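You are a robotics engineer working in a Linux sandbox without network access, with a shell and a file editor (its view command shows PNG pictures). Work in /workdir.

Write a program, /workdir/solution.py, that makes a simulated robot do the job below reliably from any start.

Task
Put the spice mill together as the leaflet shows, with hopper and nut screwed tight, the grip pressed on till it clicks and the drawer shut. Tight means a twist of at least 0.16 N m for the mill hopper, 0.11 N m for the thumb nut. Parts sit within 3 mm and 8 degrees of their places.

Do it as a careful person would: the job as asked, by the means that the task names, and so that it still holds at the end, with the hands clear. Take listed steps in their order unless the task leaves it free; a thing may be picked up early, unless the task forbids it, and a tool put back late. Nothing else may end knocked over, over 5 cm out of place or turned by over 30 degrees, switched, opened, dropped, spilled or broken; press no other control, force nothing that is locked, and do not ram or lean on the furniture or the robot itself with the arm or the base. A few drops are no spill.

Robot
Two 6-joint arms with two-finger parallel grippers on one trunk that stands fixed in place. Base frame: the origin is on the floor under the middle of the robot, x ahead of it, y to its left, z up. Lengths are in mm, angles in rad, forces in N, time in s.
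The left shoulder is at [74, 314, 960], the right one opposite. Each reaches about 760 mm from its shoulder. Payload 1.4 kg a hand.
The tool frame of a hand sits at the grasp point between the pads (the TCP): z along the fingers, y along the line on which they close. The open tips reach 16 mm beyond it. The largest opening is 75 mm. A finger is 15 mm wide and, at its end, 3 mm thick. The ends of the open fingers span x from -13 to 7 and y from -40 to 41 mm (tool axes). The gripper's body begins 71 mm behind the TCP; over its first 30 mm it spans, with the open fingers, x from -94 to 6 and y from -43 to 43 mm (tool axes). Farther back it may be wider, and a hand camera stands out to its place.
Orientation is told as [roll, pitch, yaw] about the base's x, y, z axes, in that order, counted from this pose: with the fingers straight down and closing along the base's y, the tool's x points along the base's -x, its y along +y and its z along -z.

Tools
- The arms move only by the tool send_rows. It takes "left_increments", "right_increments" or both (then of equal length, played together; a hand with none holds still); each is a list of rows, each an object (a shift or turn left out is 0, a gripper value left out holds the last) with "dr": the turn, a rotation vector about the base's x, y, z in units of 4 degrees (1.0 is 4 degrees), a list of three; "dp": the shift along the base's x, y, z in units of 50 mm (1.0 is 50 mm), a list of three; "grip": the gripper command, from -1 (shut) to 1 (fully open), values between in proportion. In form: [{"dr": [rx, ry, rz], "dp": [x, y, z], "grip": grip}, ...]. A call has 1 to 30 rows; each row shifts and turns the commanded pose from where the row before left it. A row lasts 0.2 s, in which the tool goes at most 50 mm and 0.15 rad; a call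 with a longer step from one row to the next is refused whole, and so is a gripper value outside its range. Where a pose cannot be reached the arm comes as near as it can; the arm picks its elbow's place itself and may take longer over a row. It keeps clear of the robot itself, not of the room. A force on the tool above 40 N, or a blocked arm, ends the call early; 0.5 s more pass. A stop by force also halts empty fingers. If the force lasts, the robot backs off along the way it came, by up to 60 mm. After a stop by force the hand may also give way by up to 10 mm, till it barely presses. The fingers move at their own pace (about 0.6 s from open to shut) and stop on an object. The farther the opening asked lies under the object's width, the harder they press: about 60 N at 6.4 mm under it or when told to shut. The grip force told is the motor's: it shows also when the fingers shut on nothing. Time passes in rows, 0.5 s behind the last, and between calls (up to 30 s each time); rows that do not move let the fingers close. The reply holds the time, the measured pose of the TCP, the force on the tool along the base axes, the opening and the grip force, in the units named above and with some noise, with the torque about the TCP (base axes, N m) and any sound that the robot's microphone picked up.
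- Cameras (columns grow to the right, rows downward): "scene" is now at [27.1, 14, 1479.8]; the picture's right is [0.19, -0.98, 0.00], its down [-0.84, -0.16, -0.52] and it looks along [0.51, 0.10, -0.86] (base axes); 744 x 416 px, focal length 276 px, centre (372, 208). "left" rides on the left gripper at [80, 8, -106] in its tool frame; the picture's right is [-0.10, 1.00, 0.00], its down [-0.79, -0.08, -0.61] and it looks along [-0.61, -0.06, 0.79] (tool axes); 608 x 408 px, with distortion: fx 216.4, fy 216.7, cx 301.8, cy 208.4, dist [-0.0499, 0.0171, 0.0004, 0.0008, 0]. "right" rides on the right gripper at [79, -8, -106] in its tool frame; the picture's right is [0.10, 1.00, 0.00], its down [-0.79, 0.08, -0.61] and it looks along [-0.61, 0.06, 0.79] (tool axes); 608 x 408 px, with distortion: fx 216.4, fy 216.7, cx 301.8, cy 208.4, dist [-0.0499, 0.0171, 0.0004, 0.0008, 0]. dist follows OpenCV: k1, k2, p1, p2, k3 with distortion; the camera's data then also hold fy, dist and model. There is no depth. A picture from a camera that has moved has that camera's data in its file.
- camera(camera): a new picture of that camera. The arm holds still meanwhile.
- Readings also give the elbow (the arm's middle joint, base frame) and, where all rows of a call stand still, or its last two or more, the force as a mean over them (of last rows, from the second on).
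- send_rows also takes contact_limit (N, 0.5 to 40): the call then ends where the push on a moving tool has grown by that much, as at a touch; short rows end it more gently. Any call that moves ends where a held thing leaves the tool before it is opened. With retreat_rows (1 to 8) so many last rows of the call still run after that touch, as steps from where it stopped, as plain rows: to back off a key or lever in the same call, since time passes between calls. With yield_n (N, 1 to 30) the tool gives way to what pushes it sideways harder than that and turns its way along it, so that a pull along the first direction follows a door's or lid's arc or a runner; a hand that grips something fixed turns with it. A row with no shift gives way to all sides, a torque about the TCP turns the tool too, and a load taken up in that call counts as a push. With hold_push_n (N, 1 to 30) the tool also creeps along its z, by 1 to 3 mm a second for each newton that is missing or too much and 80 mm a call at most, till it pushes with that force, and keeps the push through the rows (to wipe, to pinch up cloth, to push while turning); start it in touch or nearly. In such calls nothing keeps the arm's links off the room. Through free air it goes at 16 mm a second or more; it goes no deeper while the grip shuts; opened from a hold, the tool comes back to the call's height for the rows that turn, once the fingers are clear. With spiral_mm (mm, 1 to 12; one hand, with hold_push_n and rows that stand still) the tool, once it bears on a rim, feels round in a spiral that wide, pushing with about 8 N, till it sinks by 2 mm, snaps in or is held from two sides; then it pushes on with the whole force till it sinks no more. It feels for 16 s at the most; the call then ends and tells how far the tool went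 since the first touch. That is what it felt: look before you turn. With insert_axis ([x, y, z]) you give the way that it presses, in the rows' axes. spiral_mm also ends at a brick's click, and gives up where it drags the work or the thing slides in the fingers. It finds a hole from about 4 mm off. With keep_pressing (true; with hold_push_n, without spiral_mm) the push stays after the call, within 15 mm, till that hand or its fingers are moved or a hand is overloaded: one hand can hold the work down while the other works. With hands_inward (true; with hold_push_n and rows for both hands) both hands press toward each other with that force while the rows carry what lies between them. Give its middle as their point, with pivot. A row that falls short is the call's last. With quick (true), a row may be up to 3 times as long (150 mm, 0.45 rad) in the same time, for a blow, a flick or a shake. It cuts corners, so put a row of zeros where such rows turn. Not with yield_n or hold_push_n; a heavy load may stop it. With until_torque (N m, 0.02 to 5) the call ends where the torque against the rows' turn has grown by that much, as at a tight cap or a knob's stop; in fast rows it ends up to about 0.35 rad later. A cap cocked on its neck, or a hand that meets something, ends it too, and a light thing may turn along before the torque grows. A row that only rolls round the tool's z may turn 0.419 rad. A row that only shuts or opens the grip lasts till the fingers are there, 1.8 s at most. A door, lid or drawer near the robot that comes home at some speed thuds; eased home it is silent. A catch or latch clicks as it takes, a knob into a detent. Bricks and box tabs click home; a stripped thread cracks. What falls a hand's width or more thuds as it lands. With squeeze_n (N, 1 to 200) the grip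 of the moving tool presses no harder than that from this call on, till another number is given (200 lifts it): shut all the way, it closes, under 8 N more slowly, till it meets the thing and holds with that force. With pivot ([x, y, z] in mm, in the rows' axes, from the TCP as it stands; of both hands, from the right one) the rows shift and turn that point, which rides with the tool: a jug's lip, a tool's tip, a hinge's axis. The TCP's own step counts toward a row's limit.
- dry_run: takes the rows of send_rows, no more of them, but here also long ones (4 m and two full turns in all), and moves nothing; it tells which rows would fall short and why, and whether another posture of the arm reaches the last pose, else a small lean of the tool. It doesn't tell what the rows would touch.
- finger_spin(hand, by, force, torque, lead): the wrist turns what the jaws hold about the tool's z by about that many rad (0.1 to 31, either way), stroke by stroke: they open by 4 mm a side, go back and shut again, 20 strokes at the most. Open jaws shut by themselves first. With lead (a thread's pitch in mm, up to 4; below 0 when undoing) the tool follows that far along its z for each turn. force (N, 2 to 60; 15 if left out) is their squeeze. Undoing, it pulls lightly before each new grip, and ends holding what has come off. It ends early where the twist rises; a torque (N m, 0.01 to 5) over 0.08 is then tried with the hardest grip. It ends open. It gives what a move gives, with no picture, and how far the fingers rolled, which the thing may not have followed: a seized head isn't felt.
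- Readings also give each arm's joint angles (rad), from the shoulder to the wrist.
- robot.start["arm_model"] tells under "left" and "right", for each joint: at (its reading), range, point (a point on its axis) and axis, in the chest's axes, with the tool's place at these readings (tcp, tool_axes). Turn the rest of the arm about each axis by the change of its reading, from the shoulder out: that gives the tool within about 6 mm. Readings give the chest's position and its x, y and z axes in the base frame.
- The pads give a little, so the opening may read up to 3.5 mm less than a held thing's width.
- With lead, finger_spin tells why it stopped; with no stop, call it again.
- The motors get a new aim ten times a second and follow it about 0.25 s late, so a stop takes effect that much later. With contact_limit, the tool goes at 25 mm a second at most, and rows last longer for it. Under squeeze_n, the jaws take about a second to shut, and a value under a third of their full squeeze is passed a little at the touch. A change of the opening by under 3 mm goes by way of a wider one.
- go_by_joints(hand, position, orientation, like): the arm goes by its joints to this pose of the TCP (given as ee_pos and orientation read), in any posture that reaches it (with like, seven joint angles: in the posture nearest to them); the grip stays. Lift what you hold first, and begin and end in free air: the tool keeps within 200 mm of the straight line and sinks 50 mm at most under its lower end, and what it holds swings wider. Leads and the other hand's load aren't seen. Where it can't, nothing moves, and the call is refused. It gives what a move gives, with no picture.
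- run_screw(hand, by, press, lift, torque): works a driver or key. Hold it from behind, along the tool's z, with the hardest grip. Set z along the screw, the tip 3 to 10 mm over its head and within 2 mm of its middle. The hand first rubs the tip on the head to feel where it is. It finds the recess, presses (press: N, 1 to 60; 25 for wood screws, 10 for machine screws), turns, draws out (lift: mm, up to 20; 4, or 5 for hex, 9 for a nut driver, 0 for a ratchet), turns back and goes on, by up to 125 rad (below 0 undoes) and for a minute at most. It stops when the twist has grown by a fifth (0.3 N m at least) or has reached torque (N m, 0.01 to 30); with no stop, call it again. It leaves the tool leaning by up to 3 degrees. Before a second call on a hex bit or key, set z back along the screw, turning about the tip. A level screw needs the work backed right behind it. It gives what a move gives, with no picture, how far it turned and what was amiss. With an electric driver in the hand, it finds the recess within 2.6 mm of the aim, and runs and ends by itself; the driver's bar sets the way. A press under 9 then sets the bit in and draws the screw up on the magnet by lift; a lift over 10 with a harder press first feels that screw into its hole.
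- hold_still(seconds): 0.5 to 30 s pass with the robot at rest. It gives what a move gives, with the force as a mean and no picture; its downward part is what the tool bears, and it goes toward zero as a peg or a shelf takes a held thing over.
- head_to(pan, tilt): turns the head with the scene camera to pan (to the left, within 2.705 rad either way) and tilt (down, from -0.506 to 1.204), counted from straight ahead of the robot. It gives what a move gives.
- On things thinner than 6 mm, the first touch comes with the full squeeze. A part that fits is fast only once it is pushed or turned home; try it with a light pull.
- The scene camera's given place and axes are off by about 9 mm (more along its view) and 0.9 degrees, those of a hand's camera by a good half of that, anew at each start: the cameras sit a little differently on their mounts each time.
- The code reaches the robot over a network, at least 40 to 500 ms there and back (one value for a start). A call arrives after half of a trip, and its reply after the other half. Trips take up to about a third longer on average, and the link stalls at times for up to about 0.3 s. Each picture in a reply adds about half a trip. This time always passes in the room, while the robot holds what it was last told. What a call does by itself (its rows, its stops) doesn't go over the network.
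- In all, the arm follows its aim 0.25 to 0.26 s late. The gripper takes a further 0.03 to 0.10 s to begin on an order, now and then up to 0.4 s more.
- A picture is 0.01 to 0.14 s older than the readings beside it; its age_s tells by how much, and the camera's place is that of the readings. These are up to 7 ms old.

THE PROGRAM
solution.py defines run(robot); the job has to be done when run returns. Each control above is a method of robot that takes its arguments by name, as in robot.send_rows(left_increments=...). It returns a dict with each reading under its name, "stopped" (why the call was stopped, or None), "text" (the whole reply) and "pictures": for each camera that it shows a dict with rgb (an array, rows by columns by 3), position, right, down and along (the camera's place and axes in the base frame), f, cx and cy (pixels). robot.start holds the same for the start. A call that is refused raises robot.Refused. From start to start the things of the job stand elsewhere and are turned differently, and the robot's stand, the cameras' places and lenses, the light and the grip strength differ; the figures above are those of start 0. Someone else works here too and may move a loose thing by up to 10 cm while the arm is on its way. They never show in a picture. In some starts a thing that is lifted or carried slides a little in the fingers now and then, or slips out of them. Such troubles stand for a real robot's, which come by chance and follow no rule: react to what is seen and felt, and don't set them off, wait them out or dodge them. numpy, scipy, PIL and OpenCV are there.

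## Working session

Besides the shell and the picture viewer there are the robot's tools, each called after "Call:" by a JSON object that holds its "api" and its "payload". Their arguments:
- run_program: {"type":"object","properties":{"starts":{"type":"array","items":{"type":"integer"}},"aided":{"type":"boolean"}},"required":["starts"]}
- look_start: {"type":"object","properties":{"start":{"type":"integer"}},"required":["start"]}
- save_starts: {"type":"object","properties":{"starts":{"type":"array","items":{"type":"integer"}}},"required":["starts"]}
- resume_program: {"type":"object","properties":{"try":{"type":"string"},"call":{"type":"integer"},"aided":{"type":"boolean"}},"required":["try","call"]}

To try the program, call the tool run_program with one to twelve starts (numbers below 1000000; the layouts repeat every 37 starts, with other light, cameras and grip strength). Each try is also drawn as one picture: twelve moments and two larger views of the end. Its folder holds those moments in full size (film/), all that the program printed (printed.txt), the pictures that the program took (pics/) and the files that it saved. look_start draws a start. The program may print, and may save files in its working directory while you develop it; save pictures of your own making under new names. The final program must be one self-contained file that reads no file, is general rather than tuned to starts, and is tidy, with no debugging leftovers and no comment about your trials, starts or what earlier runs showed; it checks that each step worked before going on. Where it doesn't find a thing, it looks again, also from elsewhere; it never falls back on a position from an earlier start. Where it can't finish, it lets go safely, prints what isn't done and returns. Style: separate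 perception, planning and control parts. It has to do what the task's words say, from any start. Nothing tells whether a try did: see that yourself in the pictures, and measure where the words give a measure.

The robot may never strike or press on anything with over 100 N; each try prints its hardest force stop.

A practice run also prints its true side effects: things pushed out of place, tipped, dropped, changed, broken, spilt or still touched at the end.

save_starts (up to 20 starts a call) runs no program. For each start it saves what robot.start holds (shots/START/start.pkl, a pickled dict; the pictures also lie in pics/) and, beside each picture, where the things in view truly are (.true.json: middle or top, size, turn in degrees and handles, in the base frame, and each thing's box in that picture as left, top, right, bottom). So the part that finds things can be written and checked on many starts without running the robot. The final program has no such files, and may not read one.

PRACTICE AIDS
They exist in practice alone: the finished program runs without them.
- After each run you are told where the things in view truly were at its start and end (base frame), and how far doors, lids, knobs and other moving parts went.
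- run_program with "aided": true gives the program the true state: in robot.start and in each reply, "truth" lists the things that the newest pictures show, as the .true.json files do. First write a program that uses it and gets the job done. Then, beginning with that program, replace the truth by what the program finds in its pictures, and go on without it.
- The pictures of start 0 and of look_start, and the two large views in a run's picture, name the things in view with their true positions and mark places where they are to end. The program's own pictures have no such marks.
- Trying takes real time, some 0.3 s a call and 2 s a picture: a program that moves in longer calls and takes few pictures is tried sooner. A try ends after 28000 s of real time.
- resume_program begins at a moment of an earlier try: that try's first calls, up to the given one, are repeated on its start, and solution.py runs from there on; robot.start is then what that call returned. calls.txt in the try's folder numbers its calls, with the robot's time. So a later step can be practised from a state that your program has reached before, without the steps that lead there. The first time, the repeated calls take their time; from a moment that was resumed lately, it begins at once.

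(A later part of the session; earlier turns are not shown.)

```bash
cd /workdir && cat src/p5_control.py
```

```text
# ======================================================================================
# Control
# ======================================================================================

SIDES = {"left": 1, "right": -1}
SHOULDER_PLACE = np.array([60, 300, 0])
SQUEEZE = 55


class Setback(Exception):
    """A step went wrong, and can be tried again after a new look."""


class Impasse(Exception):
    """The job can't be carried on."""


class Arm:
    """Moves one arm to true poses, making up for the sag and friction of its joints."""
    FRICTION = np.radians([0.12, 0.27, 0.25, 0.22, 0.18, 0.2])

    def __init__(self, body, name):
        self.body, self.name = body, name
        start = body.robot.start
        base = np.array(start["chest position"]) + SHOULDER_PLACE * [1, SIDES[name], 1]
        self.command = self.read_pose
        self.kin = Kinematics(base, inv(self.command) @ camera_frame(start["pictures"][name]))
        self.sag = self.bare_sag = self.trend = np.zeros(6)
        self.part = self.grasp = self.width = None

    def reading(self, key):
        return self.body.readings[f"{self.name}_{key}"]

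    @property
    def read_pose(self):
        return pose(self.reading("ee_pos"),
                    Rotation.from_euler("xyz", self.reading("orientation")).as_matrix() @ DOWN)

    @property
    def pose(self):
        return self.kin.true_pose(self.read_pose)

    @property
    def q(self):
        return self.kin.inverse(self.pose)

    @property
    def aimed_q(self):
        return self.kin.inverse(self.kin.true_pose(self.command))

    @property
    def gap(self):
        return self.reading("finger_gap")

    @property
    def twist(self):
        """The torque about the vertical that resists a clockwise turn."""
        return self.reading("torque")[2]

    @property
    def held_pose(self):
        return self.pose @ inv(self.grasp)

    def balls(self):
        return self.kin.balls(self.q, self.gap)

    def load(self):
        return NO_LOAD if self.part is None else apply(inv(self.grasp), self.part.shape.skin(15))

    def send(self, rows, **options):
        """Plays rows; gives the reason if the robot stopped early."""
        for first in range(0, len(rows), 30):
            reply = self.body.robot.send_rows(**{f"{self.name}_increments": rows[first:first + 30]},
                                              **options)
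            self.body.take(reply)
            if reply["stopped"]:
                self.command = self.read_pose
                return reply["stopped"]
        return None

    def follow(self, postures, pace=35, finish=(), **options):
        """Commands a run of postures.  A stop that was not asked for is a setback."""
        rows, targets = [], [self.kin.aim_for(self.kin.forward(q)) for q in postures]
        if not np.isfinite(targets).all():
            raise Setback("a pose is out of reach")
        for q, target in zip(postures, targets):
            self.trend = np.clip(self.trend + (q - self.aimed_q) / self.FRICTION / 1.4, -1, 1)
            step = step_between(self.command, target, self.command[:3, 3])
            count = int(max(norm(step[:3]) / pace, norm(step[3:]) / 0.145)) + 1
            rows += [{"dp": (step[:3] / 50 / count).tolist(),
                      "dr": (np.degrees(step[3:]) / 4 / count).tolist()}] * count
            self.command = target
        stopped = self.send(rows + list(finish), **options)
        if self.part and self.gap < self.width / 2:
            name, self.part, self.sag = self.part.name, None, self.bare_sag
            raise Setback(f"the {name} slipped out of the fingers")
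        if stopped and not ("until_torque" in options and "torque" in stopped):
            raise Setback(f"the {self.name} arm stopped: {stopped}")
        return stopped

    def swing_to(self, goal):
        """Moves all joints evenly to a posture."""
        start = self.aimed_q
        count = int(max(norm((goal - start) * JOINT_LEVERS) / 36, abs(goal - start).max() / 0.11)) + 1
        self.follow(np.linspace(start, goal, count + 1)[1:], 45)
        self.learn_sag()

    def learn_sag(self, gain=0.5):
        """Notes how far the joints trail their command; holds only while the tool is free."""
        self.sag = self.sag + gain * (self.aimed_q - self.q - self.FRICTION * self.trend - self.sag)

    def glide(self, *frames, pace=14, **options):
        """Takes the tool through poses on straight lines, leading each joint by its friction."""
        postures, here, way = [], self.q, self.trend
        for goal in self.kin.inverse(np.array(frames)):
            moving = abs(goal - here) * JOINT_LEVERS > 0.35
            here, way = goal, np.where(moving, np.sign(goal - here), way)
            postures.append(goal + self.sag + self.FRICTION * way)
        return self.follow(postures, pace, **options)

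    def settle(self, frame, within=1.0):
        """Brings the tool onto a pose in free air; its height counts for less."""
        for _ in range(3):
            self.glide(frame)
            self.learn_sag()
            if norm((self.pose - frame)[:3, 3] * [1, 1, 0.4]) < within:
                break

    @staticmethod
    def grip_row(gap):
        return {"grip": float(np.clip(gap / 37.5 - 1, -1, 1))}

    def open(self, gap):
        if abs(gap - self.gap) > 1.5:
            self.send([self.grip_row(gap)])

    def close_on(self, part, grasp, width):
        """Shuts the fingers on a part, and checks that they meet something of its width."""
        self.send([self.grip_row(0)], squeeze_n=SQUEEZE)
        if not width - 3.5 < self.gap < width + 2.5:
            raise Setback(f"the fingers shut to {self.gap} mm on the {part.name}")
        self.part, self.grasp, self.width, self.bare_sag = part, grasp, width, self.sag

    def release(self, spare=7.0):
        """Stops pressing on the held part, and opens the fingers this far off it."""
        self.part, self.sag = None, self.bare_sag
        self.follow([self.q + self.sag], finish=[{}, self.grip_row(self.width + 2 * spare)])


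class Screwing:
    """Turns the part in a hand clockwise about an upright line, stroke by stroke.  The hand's
    angle counts from the pose `start`, and keeps between `low` and `high`."""
    FAST, SLOW, PRESS, FEEL = 0.14, 0.05, 4.0, 0.12

    def __init__(self, arm, start, centre, low, high, progress):
        self.arm, self.part, self.thread, self.progress = arm, arm.part, arm.part.thread, progress
        self.start, self.centre, self.low, self.high = start, centre, low, high
        self.angle, self.before, self.on_ramp = 0.0, progress.setdefault(arm.part, 0.0), False
        arm.sag = arm.bare_sag

    @property
    def turned(self):
        return self.progress[self.part]

    def poses(self, angles, press, turning=True):
        turned = self.turned + turning * (self.angle - angles)
        sunk = (np.minimum(turned, self.thread.angle) - min(self.before, self.thread.angle)) / self.thread.angle
        return shifted(revolved(self.start, angles, self.centre), -(sunk * self.thread.length + press)[:, None] * Z)

    def advance(self, angles, press, **options):
        stopped = self.arm.glide(*self.poses(np.array(angles), press), pace=40, **options)
        angle = angles[-1]
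        if stopped:
            angle = rotvec(self.arm.pose @ inv(self.start))[2]
        self.progress[self.part] += self.angle - angle
        self.angle = angle
        return stopped

    def stroke(self):
        """Turns as far as the hand can, and feels its way where the twist rises; True once tight."""
        while self.angle > self.low + 0.02:
            if self.on_ramp:
                if self.tighten():
                    return True
                continue
            fast = self.thread.angle - 1.5 - self.turned
            end, pace = (max(self.low, self.angle - fast), self.FAST) if fast > 0.2 else (self.low, self.SLOW)
            angles = np.linspace(self.angle, end, int((self.angle - end) / pace) + 2)[1:]
            self.on_ramp = bool(self.advance(angles, self.PRESS, until_torque=self.FEEL))
            spy.log("  stroke %.2f h %.1f M %.2f %s" % (self.turned / 2 / np.pi, (self.arm.pose - self.start)[2, 3], self.arm.twist, "STOP" * self.on_ramp), 1 if self.on_ramp else 2)  #dev
        return False

    def tighten(self):
        """Goes on in small steps for as long as the part resists; True once it is tight."""
        twists = []
        while self.on_ramp and self.angle > self.low + 0.02:
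            self.advance([self.angle - self.thread.step], 2.0)
            twists.append(self.arm.twist)
            spy.log("  tighten %.2f lag %.1f" % (self.arm.twist, np.degrees(rotvec(self.arm.pose @ inv(revolved(self.start, self.angle, self.centre)))[2])), 2)  #dev
            if twists[-1] > self.thread.twist and (twists[-1] > 1.4 * self.thread.twist or self.holds_twist()):
                spy.log("TIGHT %.2f turns %s" % (self.turned / 2 / np.pi, twists))  #dev
                return True
            self.on_ramp = len(twists) < 3 or np.mean(twists[-3:]) > 0.075
        spy.log("  felt %s" % twists)  #dev
        return False

    def holds_twist(self):
        """A single reading is noisy, so a high one is checked by more of them."""
        twists = []
        for _ in range(2):
            self.arm.send([{}])
            twists.append(self.arm.twist)
        spy.log("  holds %s" % twists, 2)  #dev
        return np.mean(twists) > self.thread.twist - 0.02

    def take_back(self):
        """Lets go, goes back to the start of a stroke, and takes hold again."""
        arm = self.arm
        arm.release(6.5)
        angles = np.linspace(self.angle, self.high, int((self.high - self.angle) / self.FAST) + 2)[1:]
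        frames = self.poses(angles, 0, turning=False)
        arm.glide(*frames, pace=40)
        arm.learn_sag(0.3)
        if norm((arm.pose - frames[-1])[:3, 3]) > 2.5:
            arm.settle(frames[-1], 1.5)
        self.angle = self.high
        arm.close_on(self.part, arm.grasp, arm.width)

    def run(self):
        """Tells whether the part got tight within a few turns more than its thread has."""
        while not self.stroke():
            if self.turned > max(self.before, self.thread.angle) + 5 * np.pi:
                return False
            self.take_back()
        return True


class Body:
    """The robot: its arms, its cameras and its latest readings."""

    def __init__(self, robot):
        self.robot, self.readings, self.sounds = robot, robot.start, []
        self.arms = {name: Arm(self, name) for name in SIDES}
        self.calibration, self.whites = None, {}

    def take(self, reply):
        self.readings = reply
        self.sounds.append(str(reply.get("heard")))
        spy.reply(self, reply)  #dev

    def heard(self, sound, calls):
        """Whether this sound was picked up in the last so many calls."""
        return any(sound in heard for heard in self.sounds[-calls:])

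    def other(self, arm):
        return next(other for other in self.arms.values() if other is not arm)

    def turn_head(self, pan, tilt):
        self.take(self.robot.head_to(pan=pan, tilt=tilt))

    def look(self, camera):
        """A new picture, placed by the calibration and with the robot's own parts marked."""
        reply = self.robot.camera(camera=camera)
        spy.picture(self, camera, reply)  #dev
        view = View(reply["pictures"][camera])
        return self.place(view, camera) if self.calibration else view

    def place(self, view, camera):
        view.frame, view.balls = self.calibration.camera(camera, view.given), np.zeros((0, 4))
        for name, arm in self.arms.items():
            if name == camera:
                view.own_hand = [(hand_shape(round(arm.gap)), inv(arm.kin.mount))]
            else:
                centres, radii = arm.balls()
                margin = np.clip(0.15 * norm(centres - arm.pose[:3, 3], axis=1), 6, 15)
                view.balls = np.vstack([view.balls, np.c_[apply(inv(view.frame), centres), radii + margin]])
        view.balance(self.calibration.places["board"], self.whites.get(camera))
        self.whites[camera] = view.white
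        spy.view(self, camera, view)  #dev
        return view
```

```bash
cd /workdir && sed -n 1,380p src/p6_job.py
```

```text
# ======================================================================================
# The job
# ======================================================================================

FOUND = 0.55
TIME_LIMIT = 3000.0
PARKED = {name: tool([220, 500 * side, 1010]) for name, side in SIDES.items()}
# Room above the table that the hands leave alone while things may be anywhere in it.
LOW_CLUTTER = Shape(box((-230, 260), (-520, 520), (0, 62), UNKNOWN))
HIGH_CLUTTER = Shape(box((-230, 260), (-520, 520), (0, 135), UNKNOWN))
SEARCH_PATTERN = [(0, 0), (0, 0), (2.2, 0), (-2.2, 0), (0, 2), (0, -2)] + [
    tuple(radius * level(angle)[:2]) for radius in (3.6, 5.5) for angle in (0, 3.1, 1, 4.2, 2.1, 5.2)]


class Mover:
    """Takes the arms from place to place among the things."""

    def __init__(self, body, world):
        self.body, self.world = body, world

    def space(self, arm, *without, clutter=None, parked=False):
        other = self.body.other(arm)
        balls = other.kin.balls(other.kin.inverse(PARKED[other.name]), 75) if parked else other.balls()
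        extra = [(clutter, self.world.board)] if clutter else []
        return Space(arm.kin, self.world.board, self.world.things(*without) + extra, balls)

    def spaces(self, *without):
        """Each arm's room while the other one is parked."""
        return {name: self.space(arm, *without, parked=True) for name, arm in self.body.arms.items()}

    def travel(self, arm, frame, clutter=None):
        goal = arm.kin.inverse(frame)
        if norm((goal - arm.q) * JOINT_LEVERS) < 25 and frame is PARKED[arm.name]:
            return
        if arm.kin.slack(goal) < 0:
            raise Setback(f"the {arm.name} arm can't reach its next pose")
        route = self.space(arm, clutter=clutter).route(arm.q, goal, arm.gap, arm.load())
        if route is None:
            raise Setback(f"no free way for the {arm.name} arm")
        for posture in route:
            arm.swing_to(posture)

    def park(self, *arms):
        for arm in arms or self.body.arms.values():
            self.travel(arm, PARKED[arm.name])

    def rise(self, arm, height):
        """Goes straight up by this much, or as far as the arm reaches."""
        frames = shifted(arm.pose, np.linspace(0, height, int(height / 20) + 2)[1:, None] * Z)
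        frames = frames[arm.kin.slack(arm.kin.inverse(frames)) > 0]
        if len(frames):
            arm.glide(*frames, pace=20)
            arm.learn_sag(0.9 if arm.part else 0.5)


class Observer:
    """Keeps the world up to date by looking."""

    def __init__(self, body, world, mover):
        self.body, self.world, self.mover = body, world, mover

    def survey(self):
        """Finds board and case, calibrates cameras and arms on them, and finds the parts."""
        world = self.world
        self.find_furniture()
        world.loose[spindle] = Fit(world.board @ BLOCK_ON_BOARD @ pose(6 * Z), floor=BOARD_TOP + 6, play=0.02)
        self.calibrate()
        world.loose[spindle].frame = world.board @ BLOCK_ON_BOARD @ pose(6 * Z)
        views = []
        for name, arm in self.body.arms.items():
            for aside in (130, 310):
                views += self.look_at(apply(world.board, [10, SIDES[name] * aside, 0]), 270, 0, [arm])
            self.mover.travel(arm, PARKED[name], LOW_CLUTTER)
        views.append(self.body.look("scene"))
        missing = [part for part in (drawer, hopper, cover, crank, collar, nut, grip, ring)
                   if not self.find_in(views, part, world.table)]
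        for part in missing:
            self.search(part)

    def find_furniture(self):
        body, world = self.body, self.world
        for head in (None, (0.0, 1.0), (0.3, 0.9), (-0.3, 0.9)):
            if head:
                body.turn_head(*head)
            body.calibration = None
            view = body.look("scene")
            board = find_board(view)
            calibration = Calibration({name: arm.kin for name, arm in body.arms.items()},
                                      levelled(board.frame), levelled(board.frame))
            calibration.add("scene", "board", Sighting(view, BOARD, board, (0.3, 0.0005)))
            calibration.solve(2)
            body.calibration, world.board = calibration, calibration.places["board"]
            world.table = find_table(body.place(view, "scene"), world.board)
            case = self.find_case(view)
            spy.log("board %.2f case %.2f" % (board.support, case.score))  #dev
            if board.support > 0.4 and case.score > FOUND:
                calibration.first["case"] = levelled(case.frame)
                calibration.add("scene", "case", Sighting(view, CASE, case, (0.3, 0.0005)))
                calibration.solve(1)
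                world.board, world.case = calibration.places["board"], calibration.places["case"]
                return
        raise Impasse("the board with the mill's case is not to be seen")

    def find_case(self, view):
        world = self.world
        ways = [(rotation, BOARD_TOP, 0.004, 1) for rotation in about(2, TURNS)]
        shape, members = world.mill()
        return locate([view], shape, lambda point: ways, (world.board, *world.table),
                      world.things(*members, *world.mounted), 2)

    def calibrate(self):
        body, world, calibration = self.body, self.world, self.body.calibration
        taken = []
        for name, arm in body.arms.items():
            space = self.mover.space(arm, clutter=HIGH_CLUTTER)
            frames = calibration_views(space, apply(world.case, CASE.middle), 5)
            views, gaps = [], []
            for index, (frame, gap) in enumerate(zip(frames, (75, 50, 25, 8, 75))):
                arm.open(gap)
                self.mover.travel(arm, frame, HIGH_CLUTTER)
                view = body.look(name)
                prior = spread(18, 0.06) if index < 3 else spread(8, 0.04)
                fit = track(view, CASE, calibration.places["case"], prior, [], 16)
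                spy.log("cal %s %.2f" % (name, fit.score), 2)  #dev
                if fit.score > FOUND:
                    calibration.add(name, "case", Sighting(view, CASE, fit))
                    calibration.solve(1)
                views.append(view)
                gaps.append(round(arm.gap, 1))
            calibration.add(name, "fingers", find_fingers(views, gaps, arm.kin.given_mount))
            taken += [(name, view) for view in views]
            self.mover.travel(arm, PARKED[name], HIGH_CLUTTER)
        calibration.solve(2)
        for name, view in taken:
            view.frame = calibration.camera(name, view.given)
            fit = refine([(view, BOARD, [(CASE, calibration.places["case"])])],
                         calibration.places["board"], spread(2, 0.004), (3, 2, 1.3, 0.9))
            calibration.add(name, "board", Sighting(view, BOARD, fit))
        misfits = calibration.solve(2)
        world.board, world.case = calibration.places["board"], calibration.places["case"]
        spy.calibrated(body, world, misfits)  #dev

    def mind_the_time(self):
        if self.body.readings["time"] > TIME_LIMIT:
            raise Impasse("it takes too long")

    def look_at(self, point, reach, bearing, arms=None):
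        """A picture of a point by the hand that is best placed for it; none if neither can."""
        self.mind_the_time()
        arms = arms or list(self.body.arms.values())
        options = [(*lookout(self.mover.space(arm, clutter=LOW_CLUTTER, parked=True), point, reach, bearing), arm)
                   for arm in arms]
        _, frame, arm = min(options, key=lambda option: option[0] + norm(option[2].pose[:3, 3] - point) / 600)
        if frame is None:
            return []
        self.mover.park(self.body.other(arm))
        if arm.part is None:
            arm.open(75)
        self.mover.travel(arm, frame, LOW_CLUTTER)
        return [self.body.look(arm.name)]

    def find_in(self, views, part, limits, count=4):
        world = self.world
        fit = locate(views, part.shape, lambda point: ways_to_lie(part, world.board, point),
                     (world.board, *limits), world.things(part), count)
        spy.found(world, part, fit, "find")  #dev
        if fit.score > FOUND:
            world.loose[part] = fit
        return fit.score > FOUND

    def search(self, part, near=None):
        """Looks for a part around a point, and then all over the table from several sides."""
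        world = self.world
        world.loose.pop(part, None)
        if near is not None and norm((near - world.case[:3, 3])[:2]) < 130 and self.find_on_mill(part):
            return
        spots = [(apply(world.board, [x, y, 0]), bearing) for bearing in (0.6, -0.6)
                 for x, y in ((0, 280), (0, -280), (-90, 0), (130, 180), (130, -180))]
        if near is not None:
            spots.sort(key=lambda spot: norm(spot[0] - near))
            spots[:0] = [(np.r_[near[:2], BOARD_TOP], bearing) for bearing in (0, 0.7)]
        views = []
        for point, bearing in spots:
            views = views[-1:] + self.look_at(point, 230, bearing)
            if self.find_in(views, part, world.table):
                return
        raise Impasse(f"the {part.name} is not to be found")

    def find_on_mill(self, part):
        """Looks whether a lost part has stayed on its way into the mill."""
        world = self.world
        for view in self.look_at(apply(world.case @ world.seat(part), part.shape.middle), 210, 0):
            fit = self.sight_mounted(view, self.sight_mill(view), part)
            spy.log("on mill? %s %.2f %s" % (part.name, fit.score, fit.frame[:3, 3].round(1)))  #dev
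            if fit.score > FOUND - 0.1 and part is drawer:
                world.mounted[part] = shifted(drawer.seat, (fit.frame - drawer.seat)[1, 3] * Y)
            elif fit.score > FOUND - 0.1:
                world.loose[part] = Fit(world.case @ fit.frame, play=0.05)
        return part in world.loose or part in world.mounted

    def check_table(self):
        """Makes sure with the head camera that the things are where they were last seen."""
        world = self.world
        self.mind_the_time()
        self.mover.park()
        view = self.body.look("scene")
        shape, members = world.mill()
        mill = track(view, shape, world.case, spread((3, 3, 1), (0.005, 0.005, 0.03)), world.things(*members), 2)
        moved = step_between(world.case, mill.frame, world.case[:3, 3])
        spy.log("mill in scene %.2f %s %.1f" % (mill.score, moved[:3].round(1), np.degrees(moved[5])), 2)  #dev
        if mill.score < FOUND or norm(moved[:2]) > 5 or abs(moved[5]) > 0.035:
            self.refind_case(view)
        gone = {}
        for part, fit in list(world.loose.items()):
            others = world.things(part)
            if part is not spindle and visibility(view, part.shape, fit.frame, others) > 0.8:
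                spy.log("  still %s %.2f" % (part.name, overlap(view, part.shape, fit.frame, others, 3)), 3)  #dev
                if overlap(view, part.shape, fit.frame, others, 3) < 0.15:
                    gone[part] = world.loose.pop(part).frame[:3, 3]
        for part, place in gone.items():
            spy.log("GONE " + part.name)  #dev
            self.search(part, place)

    def refind_case(self, scene):
        world = self.world
        shape, members = world.mill()
        fit = self.find_case(scene)
        spy.log("REFIND CASE %.2f" % fit.score)  #dev
        if fit.score > FOUND:
            world.case = levelled(fit.frame)
        for bearing in (0, 0.6):
            for view in self.look_at(apply(world.case, CASE.middle), 260, bearing):
                fit = track(view, shape, world.case, spread((5, 5, 1), (0.004, 0.004, 0.04)), world.things(*members))
                if fit.score > FOUND:
                    world.case = levelled(fit.frame)
                    return
        raise Impasse("the mill's case is not to be found")

    def sight_lying(self, arm, part):
        """A close look at a loose part; tells whether it still lies as it was thought to."""
        world, view = self.world, self.body.look(arm.name)
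        known, others = world.loose[part], world.things(part)
        fit = rest_on_floor(view, part.shape, known, others)
        spy.found(world, part, fit, "close")  #dev
        if fit.floor is not None and part is not spindle:
            middle = apply(inv(world.board) @ known.frame, part.shape.middle)[:2]
            rival = locate([view], part.shape, lambda point: ways_to_lie(part, world.board, point),
                           (world.board, middle - 50, middle + 50), others, 2)
            if rival.score > 1.06 * fit.score:
                fit = rival
                spy.found(world, part, fit, "RIVAL")  #dev
        if fit.score < FOUND * (0.7 if part is spindle else 1):
            self.search(part, known.frame[:3, 3])
            return False
        world.loose[part] = fit
        return True

    def sight_held(self, arm, view):
        """Finds how the part sits in the fingers, which it may have slid in."""
        part, expected, others = arm.part, arm.held_pose, self.world.things()
        closing = arm.pose[:3, 1]
        ahead = unit(np.cross(closing, Z))
        axes = np.array([ahead, closing, np.cross(ahead, closing)]).T
        lever = apply(expected, part.shape.middle) - apply(arm.pose, 8 * Z)
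        fit = rated(refine([(view, part.shape, others)], expected,
                           spread((0.8, 0.5, 1.5), (0.012, 0.03, 0.012), axes, lever)), view, part.shape, others)
        slid = track(view, part.shape, expected, spread((3, 0.5, 6), (0.02, 0.2, 0.03), axes, lever), others)
        spy.held(self.world, arm, expected, fit, slid)  #dev
        fit = slid if slid.score > 1.05 * fit.score else fit
        if fit.score > 0.35:
            arm.grasp = inv(fit.frame) @ arm.pose

    def sight_mill(self, view):
        """The case's pose as the arm that took this picture has it from there."""
        world = self.world
        shape, members = world.mill()
        others = world.things(*members) + [(arm.part.shape, arm.held_pose)
                                           for arm in self.body.arms.values() if arm.part]
        fit = refine([(view, shape, others)], world.case, spread(2.0, (0.003, 0.003, 0.015)),
                     (4, 3, 2, 1.3, 0.9, 0.8))
        spy.mill(world, None, fit)  #dev
        if fit.support < 0.5:
            wide = track(view, shape, world.case, spread((8, 8, 2), (0.003, 0.003, 0.08)), others, 5)
            spy.mill(world, None, wide)  #dev
            if wide.support > fit.support + 0.1:
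                fit, world.case = wide, levelled(wide.frame)
        if fit.support < 0.35:
            raise Setback("the mill is not where it was")
        return fit.frame

    def sight_mounted(self, view, case, part):
        """Finds a part anywhere on its way into its seat; the fit is in the case's frame."""
        others, way = self.world.things(part, case=case), -Y if part is drawer else Z
        seats = case @ shifted(self.world.seat(part), np.arange(0, part.entry + 1, 6)[:, None] * way)
        seats = sorted(seats[1:], key=lambda seat: -overlap(view, part.shape, seat, others, 2))[:2] + [seats[0]]
        prior = spread(1.5 + 2 * abs(way), 0.04, case[:3, :3])
        fit = max((rated(refine([(view, part.shape, others)], seat, prior, (4, 3, 2, 1.3, 0.9, 0.8)),
                         view, part.shape, others) for seat in seats), key=lambda fit: fit.score)
        fit.frame = inv(case) @ fit.frame
        return fit

    def sight_crank(self, view, case):
        """Finds which way the mounted crank points."""
        world = self.world
        others = world.things(crank, grip, case=case)
        seats = spun(world.crank_turn + np.radians(np.arange(-60, 61, 6))) @ crank.seat
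        seat = max(seats, key=lambda seat: overlap(view, CRANK, case @ seat, others))
        prior = spread(0.7, (0.01, 0.05, 0.06), case[:3, :3] @ seat[:3, :3], case[:3, :3] @ seat[:3, :3] @ CRANK.middle)
        fit = rated(refine([(view, CRANK, others)], case @ seat, prior), view, CRANK, others)
        spy.log("crank seen %.2f turn %.1f pin %s" % (fit.score, np.degrees(heading((inv(case) @ fit.frame)[:3, 0])), apply(inv(case) @ fit.frame, [70, 0, 0]).round(1)))  #dev
        if fit.score < 0.4:
            raise Setback("the crank is not to be seen on the mill")
        world.mounted[crank] = inv(case) @ fit.frame
        world.crank_turn = heading(world.mounted[crank][:3, 0])


class Assembler:
    """Does the steps of the leaflet one by one, and checks each."""

    def __init__(self, robot):
        self.body, self.world = Body(robot), World()
        self.mover = Mover(self.body, self.world)
        self.observer = Observer(self.body, self.world, self.mover)
        self.done, self.last_seen = [], {}
        spy.job = self  #dev

    def assemble(self):
        for arm in self.body.arms.values():
            arm.open(75)
        self.mover.park()
        self.observer.survey()
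        for part in PARTS:
            self.persist(self.install, part)
            self.done.append(part)
        self.persist(self.inspect)

    def persist(self, step, *parts):
        """Repeats a step until it has worked, and sorts things out after each setback."""
        for setbacks in range(7):
            try:
                if setbacks:
                    self.recover()
                return step(*parts)
            except Setback as setback:
                print(f"Trying again: {setback}.")
                spy.setback(setback)  #dev
        raise Impasse("too many setbacks")

    def free_hands(self):
        """Puts down what the hands hold, or lets go of it where it is fast, and lifts them off."""
        world = self.world
        for arm in sorted(self.body.arms.values(), key=lambda arm: arm.part is None):
            if arm.part in world.screwed or arm.part in world.mounted:
                arm.release()
            if arm.part:
                self.mover.rise(arm, self.lift_for(arm.part, arm.held_pose))
                self.put_away(arm)
            elif arm.pose[2, 3] < BOARD_TOP + 215:
                arm.open(min(75, arm.gap + 16))
                self.mover.rise(arm, 60)

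    def recover(self):
        """Frees the hands and finds again what has got lost."""
        world = self.world
        self.free_hands()
        for part in PARTS:
            if part in world.screwed and part not in world.mounted:
                world.loose[part] = Fit(world.case @ shifted(part.seat, 2 * Z), play=0.01)
            if part not in world.loose and part not in world.mounted:
                self.observer.search(part, self.last_seen.get(part))

    def install(self, part):
        """Brings a part to its seat, by as many moves as that takes."""
        world = self.world
        for _ in range(10):
            if part in world.mounted:
                return self.shut_drawer() if part is drawer else None
            self.observer.check_table()
```

```bash
cd /workdir && sed -n 381,760p src/p6_job.py
```

```text
            if part in world.mounted:
                continue
            move = self.plan(part)
            spy.move(move)  #dev
            arm = self.body.arms[move.arm]
            if not self.take(arm, move):
                continue
            if move.part in world.screwed:
                self.fasten(arm, arm.held_pose)
                continue
            self.mover.rise(arm, self.lift_for(move.part, move.start))
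            if not move.mounts:
                self.put_down(arm, move.end)
            elif part is drawer:
                self.insert_drawer(arm, move.end)
            else:
                self.fasten(arm, self.put_on(arm, move.end))
        raise Setback(f"the {part.name} doesn't get to the mill")

    def lift_for(self, part, frame):
        """How far a part has to rise to come free of whatever guides it."""
        local = inv(self.world.case) @ frame
        seat = self.world.seat(part)
        if norm((local - seat)[:2, 3]) < 25 and part is not drawer:
            return max(HOVER, seat[2, 3] + part.entry + 15 - local[2, 3])
        return HOVER

    def plan(self, part):
        """The next move toward mounting a part, which may be to set another one aside."""
        world, mover = self.world, self.mover
        in_lane = [other for other, fit in world.loose.items() if part is drawer
                   and other not in (drawer, spindle) and world.in_lane(other.shape, fit.frame)]
        spaces = goals = mover.spaces(part)
        if part is crank:
            world.crank_turn = plan_crank_turn(spaces, world)
        if part is nut:
            _, name, _, beside = plan_steadying(spaces, world.case @ world.mounted[crank])
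            goals = {name: beside} if name else spaces
        here = world.loose[part].frame
        neighbours = sorted((other for other in world.loose if other not in (part, spindle)),
                            key=lambda other: norm(world.loose[other].frame[:3, 3] - here[:3, 3]))
        around = [(Shape(box((-110, 110), (-110, 110), (-60, 60), UNKNOWN)), pose(here[:3, 3]))]
        for moved in in_lane + [part] + neighbours[:2]:
            for spare in (9.0, 4.5):
                lift = self.lift_for(moved, world.loose[moved].frame)
                move = (plan_move(spaces, world, part, lift, goals, spare=spare) if moved is part else
                        plan_move(mover.spaces(moved), world, moved, lift, avoid=around, spare=spare))
                if move:
                    return move
        raise Impasse(f"no way to bring the {part.name} to the mill")

    def take(self, arm, move):
        """Takes hold as planned; False if the part turns out to lie so that a new plan is due."""
        world, part, grasp = self.world, move.part, move.grasp
        self.mover.park(self.body.other(arm))
        arm.open(max(grasp.gap, 50))
        self.mover.travel(arm, shifted(move.start @ grasp.frame, HOVER * Z))
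        if not self.observer.sight_lying(arm, part):
            return False
        found = world.loose[part].frame
        found = aligned(move.start, found) if part.is_round else found
        change = step_between(move.start, found, apply(found, part.shape.middle))
        floor, free = self.mover.space(arm, part).clearances(arm.kin.inverse(found @ grasp.frame)[None], grasp.gap)
        if norm(change[:3]) > 12 or norm(change[3:]) > 0.3 or not (floor[0] > -3 and free[0] > 0):
            return False
        self.pinch(arm, part, found, grasp, max(0, -floor[0]))
        self.last_seen[part] = world.loose.pop(part).frame[:3, 3]
        return True

    def pinch(self, arm, part, frame, grasp, higher=0.0):
        """Comes down on a part from above and shuts the fingers on it."""
        target = shifted(frame @ grasp.frame, higher * Z)
        arm.open(grasp.gap)
        arm.settle(shifted(target, 20 * Z), 2.0)
        arm.glide(target)
        if norm((arm.pose - target)[:3, 3]) > 1.8:
            arm.learn_sag()
            arm.glide(target)
        miss = (arm.pose - target)[:3, 3]
        if norm(miss) > 4.5:
            raise Setback(f"the fingers met something on their way to the {part.name}")
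        in_tool = target[:3, :3].T @ (miss + higher * Z)
        arm.close_on(part, grasp.frame @ pose(in_tool * [1, 0, 1]), grasp.hold.width)
        spy.picked(self.world, arm, miss)  #dev

    def carry(self, arm, frame):
        """Takes the held part to a pose in free air."""
        part = arm.part
        try:
            self.mover.travel(arm, frame @ arm.grasp)
        finally:
            self.last_seen[part] = arm.pose[:3, 3]

    def put_down(self, arm, rest):
        world, part = self.world, arm.part
        self.carry(arm, shifted(rest, 35 * Z))
        self.observer.sight_held(arm, self.body.look(arm.name))
        target = (aligned(arm.held_pose, rest) if part.is_round else rest) @ arm.grasp
        if arm.kin.slack(arm.kin.inverse(target)) < 0:
            target = shifted(arm.pose, (BOARD_TOP - apply(arm.held_pose, part.shape.corners)[:, 2].min()) * Z)
        arm.settle(shifted(target, 10 * Z), 2.5)
        arm.glide(shifted(target, -3 * Z), pace=8)
        upright = rest[2, 2] > 0.99
        world.loose[part] = Fit(target @ inv(arm.grasp), floor=BOARD_TOP, play=0.004 if upright else 0.1)
        arm.release()
        self.mover.rise(arm, HOVER)
        if not upright:
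            self.observer.sight_lying(arm, part)

    def put_away(self, arm):
        """Lays the held part on the nearest free spot that the arm can reach with it."""
        part = arm.part
        rests = variants(part, rest_poses(self.world, part, ([] if part is spindle else [0]) + [part.rolls[0]]))
        rests = rests.reshape(-1, 4, 4)
        tools = rests @ arm.grasp
        costs = self.mover.space(arm).costs(np.array([tools, shifted(tools, HOVER * Z)]),
                                            min(75, arm.width + 14)).max(0)
        costs += norm(tools[:, :3, 3] - arm.pose[:3, 3], axis=1) / 200 + 3 * (1 - rests[:, 2, 2])
        if not np.isfinite(costs).any():
            raise Impasse(f"no place to put the {part.name} down")
        self.put_down(arm, rests[costs.argmin()])

    def sight_seat(self, arm):
        """Looks at the held part and the mill.  Gives the case's pose as seen, and the pose that
        the part is to go to: its seat, or for the drawer the start of its way in."""
        world, part, view = self.world, arm.part, self.body.look(arm.name)
        self.observer.sight_held(arm, view)
        case = self.observer.sight_mill(view)
        goal = case @ world.seat(part)
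        if part is drawer:
            goal = drawer_way(case, drawer_side(world.case, arm.kin))[0]
        if part is grip:
            self.observer.sight_crank(view, case)
            goal[:3, 3] = apply(case @ world.mounted[crank], (grip.seat - crank.seat)[:3, 3])
        return case, aligned(arm.held_pose, goal) if part.is_round else goal

    def line_up(self, arm, height):
        """Holds the part this high over its goal, and looks until a picture shows it there."""
        for _ in range(3):
            case, goal = self.sight_seat(arm)
            change = step_between(arm.held_pose, shifted(goal, height * Z), arm.pose[:3, 3])
            if norm(change[:2]) < 6 and abs(change[2]) < 8 and norm(change[3:]) < 0.07:
                break
            arm.settle(shifted(goal, height * Z) @ arm.grasp, 2.5)
        return case, goal

    def insert_drawer(self, arm, start):
        """Slides the drawer into its opening as far as the fingers that hold it allow."""
        world = self.world
        self.carry(arm, shifted(start, HOVER * Z))
        arm.settle(shifted(start, 20 * Z) @ arm.grasp, 3)
        for _ in range(3):
            case, _ = self.line_up(arm, 20)
            way = drawer_way(case, drawer_side(world.case, arm.kin)) @ arm.grasp
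            free = np.isfinite(self.mover.space(arm).costs(way, 75))
            way = way[:7 + int(free[7]) + int(free[7:].all())]
            arm.settle(shifted(way[0], 3 * Z))
            arm.glide(*way, shifted(way[-1], 2 * case[:3, 1]), pace=3.5)
            out = drawer.seat[1, 3] - (inv(case) @ arm.held_pose)[1, 3]
            spy.log("drawer out %.1f way %d F %s" % (out, len(way), arm.reading("ft_force")))  #dev
            if out < DRAWER.high[1] - 15:
                world.mounted[drawer] = shifted(drawer.seat, -out * Y)
                arm.release()
                return self.mover.rise(arm, HOVER)
            arm.glide(shifted(arm.pose, -8 * case[:3, 1]), way[0], shifted(way[0], 20 * Z), pace=6)
        raise Setback("the drawer doesn't go into its opening")

    def shut_drawer(self):
        """Takes the drawer by its knob and pushes it in until it stops where it is shut."""
        world, observer = self.world, self.observer
        for _ in range(4):
            out = drawer.seat[1, 3] - world.mounted[drawer][1, 3]
            name, grasp, left = plan_shutting(self.mover.spaces(drawer), world.case, out)
            if name is None:
                raise Impasse("the drawer's knob is out of reach")
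            arm = self.body.arms[name]
            self.mover.park(self.body.other(arm))
            arm.open(55)
            self.mover.travel(arm, shifted(world.case @ world.mounted[drawer] @ grasp.frame, HOVER * Z))
            view = self.body.look(name)
            case = observer.sight_mill(view)
            fit = observer.sight_mounted(view, case, drawer)
            spy.log("knob %s p%.0f left %.0f: seen %.2f %s, thought out %.1f" % (name, np.degrees(grasp.pitch), left, fit.score, fit.frame[:3, 3].round(1), out))  #dev
            knob = np.array(grasp.hold.point)
            at = apply(fit.frame if fit.score > 0.4 else world.mounted[drawer], knob) - knob
            self.pinch(arm, drawer, case @ pose(at), grasp)
            ends = (at[1] + 3, drawer.seat[1, 3] + (-left if left else 13))
            arm.glide(*(case @ pose([0, y, drawer.seat[2, 3]]) @ arm.grasp for y in np.linspace(*ends, 5)), pace=6)
            out = drawer.seat[1, 3] - (inv(case) @ arm.held_pose)[1, 3]
            spy.log("pushed: out %.1f F %s" % (out, arm.reading("ft_force")))  #dev
            shut = not left and out < 3.5
            world.mounted[drawer] = drawer.seat if shut else shifted(drawer.seat, -max(out, 2) * Y)
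            arm.release()
            self.mover.rise(arm, HOVER)
            if shut:
                return
        raise Setback("the drawer doesn't shut")

    def put_on(self, arm, end):
        """Takes the held part over the mill and lets it down, feeling about where it meets an
        edge.  Gives the pose in which it has come to rest."""
        part = arm.part
        self.carry(arm, shifted(end, (part.entry + 30) * Z))
        arm.settle(shifted(end, (part.entry + 14) * Z) @ arm.grasp, 4)
        _, seat = self.line_up(arm, part.entry + 14)
        landing, top = part.thread.length if part.thread else 0, part.entry + 4
        ahead = level(heading(-arm.pose[:3, 0]))
        for count, (forth, aside) in enumerate(SEARCH_PATTERN):
            aim = shifted(seat, forth * ahead + aside * np.cross(Z, ahead))
            self.descend(arm, aim, top, landing)
            spy.log("  lower %.1f %.1f: %.1f F %s" % (forth, aside, self.height(arm, seat), arm.reading("ft_force")))  #dev
            if part is crank and 3 < self.height(arm, seat) < 18:
                self.find_square(arm, aim)
            if part is grip and self.height(arm, seat) < 13:
                self.press_grip(arm, aim)
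            if self.height(arm, seat) > landing + 2.8 and count % 4 < 2:
                _, seat = self.sight_seat(arm)
                spy.log("  seen at %s" % (arm.held_pose - seat)[:3, 3].round(1))  #dev
            if self.height(arm, seat) < landing + 2.8:
                return shifted(seat, self.height(arm, seat) * Z)
            top = min(self.height(arm, seat) + 4, part.entry + 4)
            arm.glide(shifted(arm.pose, 6 * Z))
        raise Setback(f"the {part.name} doesn't go down to its seat")

    @staticmethod
    def height(arm, seat):
        return (arm.held_pose - seat)[2, 3]

    def descend(self, arm, seat, top, bottom):
        """Lets the held part straight down between two heights, or until something holds it up."""
        arm.settle(shifted(seat, top * Z) @ arm.grasp)
        for height in np.linspace(top, bottom, int((top - bottom) / 25) + 2)[1:]:
            arm.glide(shifted(seat, (height - 6 * (height == bottom)) * Z) @ arm.grasp, pace=8)
            if self.height(arm, seat) > height + 4:
                break

    def find_square(self, arm, seat):
        """Turns the crank to and fro on the spindle's square until it drops, and back again."""
        seated, axis, angle = seat @ arm.grasp, seat[:3, 3], 0.0
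        low, high = self.mover.space(arm).free_turn(shifted(seated, 8 * Z), axis, arm.gap)
        for end in (min(high, 0.9), max(low, -0.9), min(high, 1.7), max(low, -1.7), 0.0):
            dropped = self.height(arm, seat) < 8
            end = 0.0 if dropped else end
            angles = np.linspace(angle, end, int(abs(end - angle) / (0.14 if dropped else 0.06)) + 2)
            arm.glide(*revolved(shifted(seated, (-2 if dropped else 5) * Z), angles, axis))
            spy.log("  square %.2f: %.1f" % (end, self.height(arm, seat)))  #dev
            angle = end
            if end == 0:
                break
        arm.glide(shifted(seated, -6 * Z))

    def press_grip(self, arm, seat):
        """Presses harder and harder until the grip is heard to click."""
        for depth in (12, 20, 30):
            if self.body.heard("snap", 3):
                return
            arm.glide(shifted(seat, -depth * Z) @ arm.grasp, pace=5)
            spy.log("  press %d: %.1f %s" % (depth, self.height(arm, seat), self.body.sounds[-1]))  #dev

    def fasten(self, arm, rest):
        """Makes the held part fast where it rests on the mill, lets go of it, and checks it."""
        world, part = self.world, arm.part
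        if part.thread:
            self.screw(arm, rest)
        if part is grip:
            self.swing_crank(arm, rest)
        world.mounted[part] = world.seat(part)
        arm.release()
        view = self.body.look(arm.name)
        self.mover.rise(arm, max(35, BOARD_TOP + 205 - arm.pose[2, 3]) if spindle in world.mounted else 40)
        self.verify(view, part)

    def screw(self, arm, rest):
        """Screws the held part tight; the other hand steadies the crank for the nut."""
        world, part, start = self.world, arm.part, rest @ arm.grasp
        helper = self.steady_crank(arm) if part is nut else None
        low, high = self.mover.space(arm).free_turn(start, rest[:3, 3], min(75, arm.width + 13))
        spy.log("strokes %.2f %.2f" % (low, high))  #dev
        if high - low < 0.4:
            raise Setback(f"there is no room to turn the {part.name}")
        tight = Screwing(arm, start, rest[:3, 3], max(low, -2.0), min(high, 2.0), world.screwed).run()
        if not tight:
            before = arm.pose[2, 3]
            arm.glide(shifted(arm.pose, 14 * Z))
            if arm.pose[2, 3] > before + 4:
                del world.screwed[part]
            raise Setback(f"the {part.name} doesn't get tight")
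        if helper:
            arm.follow([arm.q + arm.sag])
            helper.open(36)
            helper.glide(helper.pose @ pose(-HOVER * Z))

    def steady_crank(self, arm):
        """Puts the other hand's fingers on both sides of the crank's end."""
        world, helper = self.world, self.body.other(arm)
        spaces = {arm.name: self.mover.space(arm), helper.name: self.mover.space(helper)}
        _, _, frame, _ = plan_steadying(spaces, world.case @ world.mounted[crank], arm.name)
        if frame is None:
            raise Setback("the crank can't be steadied")
        on_crank = inv(world.case @ world.mounted[crank]) @ frame
        helper.open(44)
        self.mover.travel(helper, frame @ pose(-HOVER * Z))
        view = self.body.look(helper.name)
        case = self.observer.sight_mill(view)
        self.observer.sight_crank(view, case)
        frame = case @ world.mounted[crank] @ on_crank
        helper.open(36)
        helper.settle(frame @ pose(-22 * Z), 2.5)
        helper.settle(frame, 1.8)
        helper.open(23)
        return helper

    def swing_crank(self, arm, rest):
        """Takes the crank round by its grip toward the direction that the leaflet shows."""
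        world = self.world
        if abs(world.crank_turn) > 0.035:
            start = shifted(rest, -Z) @ arm.grasp
            axis = rest[:3, 3] - world.case[:3, :3] @ world.seat(grip)[:3, 3]
            angle = np.clip(-world.crank_turn, *self.mover.space(arm, crank).free_turn(start, axis, 44))
            arm.glide(*revolved(start, np.linspace(0, angle, int(abs(angle) / 0.1) + 2), axis))
            world.crank_turn += rotvec(arm.pose @ inv(start))[2]
            world.mounted[crank] = world.seat(crank)
            spy.log("swung to %.1f" % np.degrees(world.crank_turn))  #dev

    def verify(self, view, part):
        """Checks in a picture that a part sits on its seat; if not, it counts as loose there."""
        world, observer = self.world, self.observer
        case = observer.sight_mill(view)
        fit = observer.sight_mounted(view, case, part)
        off, tilt = (fit.frame - world.seat(part))[:3, 3], angle_between(fit.frame[:3, 2], Z)
        spy.verified(world, part, fit, off, tilt)  #dev
        if fit.score > FOUND and off[2] > 4 and not part.thread and part is not spindle:
            del world.mounted[part]
            world.loose[part] = Fit(world.case @ fit.frame, play=0.05)
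            raise Setback(f"the {part.name} is not on its seat")
        if part is crank:
            observer.sight_crank(view, case)

    def inspect(self):
        """A last look at the drawer, which is shut again if it has crept out."""
        world, observer = self.world, self.observer
        front = apply(world.case @ drawer.seat, KNOB[0].point)
        arm = min(self.body.arms.values(), key=lambda arm: abs(unit(front - arm.kin.base) @ world.case[:3, 1] - 0.3))
        for view in observer.look_at(front, 220, 0, [arm]):
            fit = observer.sight_mounted(view, observer.sight_mill(view), drawer)
            out = (drawer.seat - fit.frame)[1, 3]
            spy.log("INSPECT drawer %.2f out %.1f" % (fit.score, out))  #dev
            if fit.score > 0.4 and out > 2.5:
                world.mounted[drawer] = shifted(drawer.seat, -out * Y)
                self.shut_drawer()

    def stand_clear(self):
        """Empties the hands and takes them away from the things."""
        try:
            self.free_hands()
        except (Setback, Impasse):
            pass
        for arm in self.body.arms.values():
            try:
                self.mover.park(arm)
            except Setback:
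                self.mover.rise(arm, 60)


def run(robot):
    assembler = Assembler(robot)
    try:
        assembler.assemble()
        print("The spice mill is put together.")
    except (Impasse, Setback, robot.Refused) as reason:
        missing = ", ".join(part.name for part in PARTS if part not in assembler.done)
        print(f"Not finished: {reason}. Not done: {missing or 'shutting the drawer'}.")
    assembler.stand_clear()
    spy.end(assembler)  #dev
```

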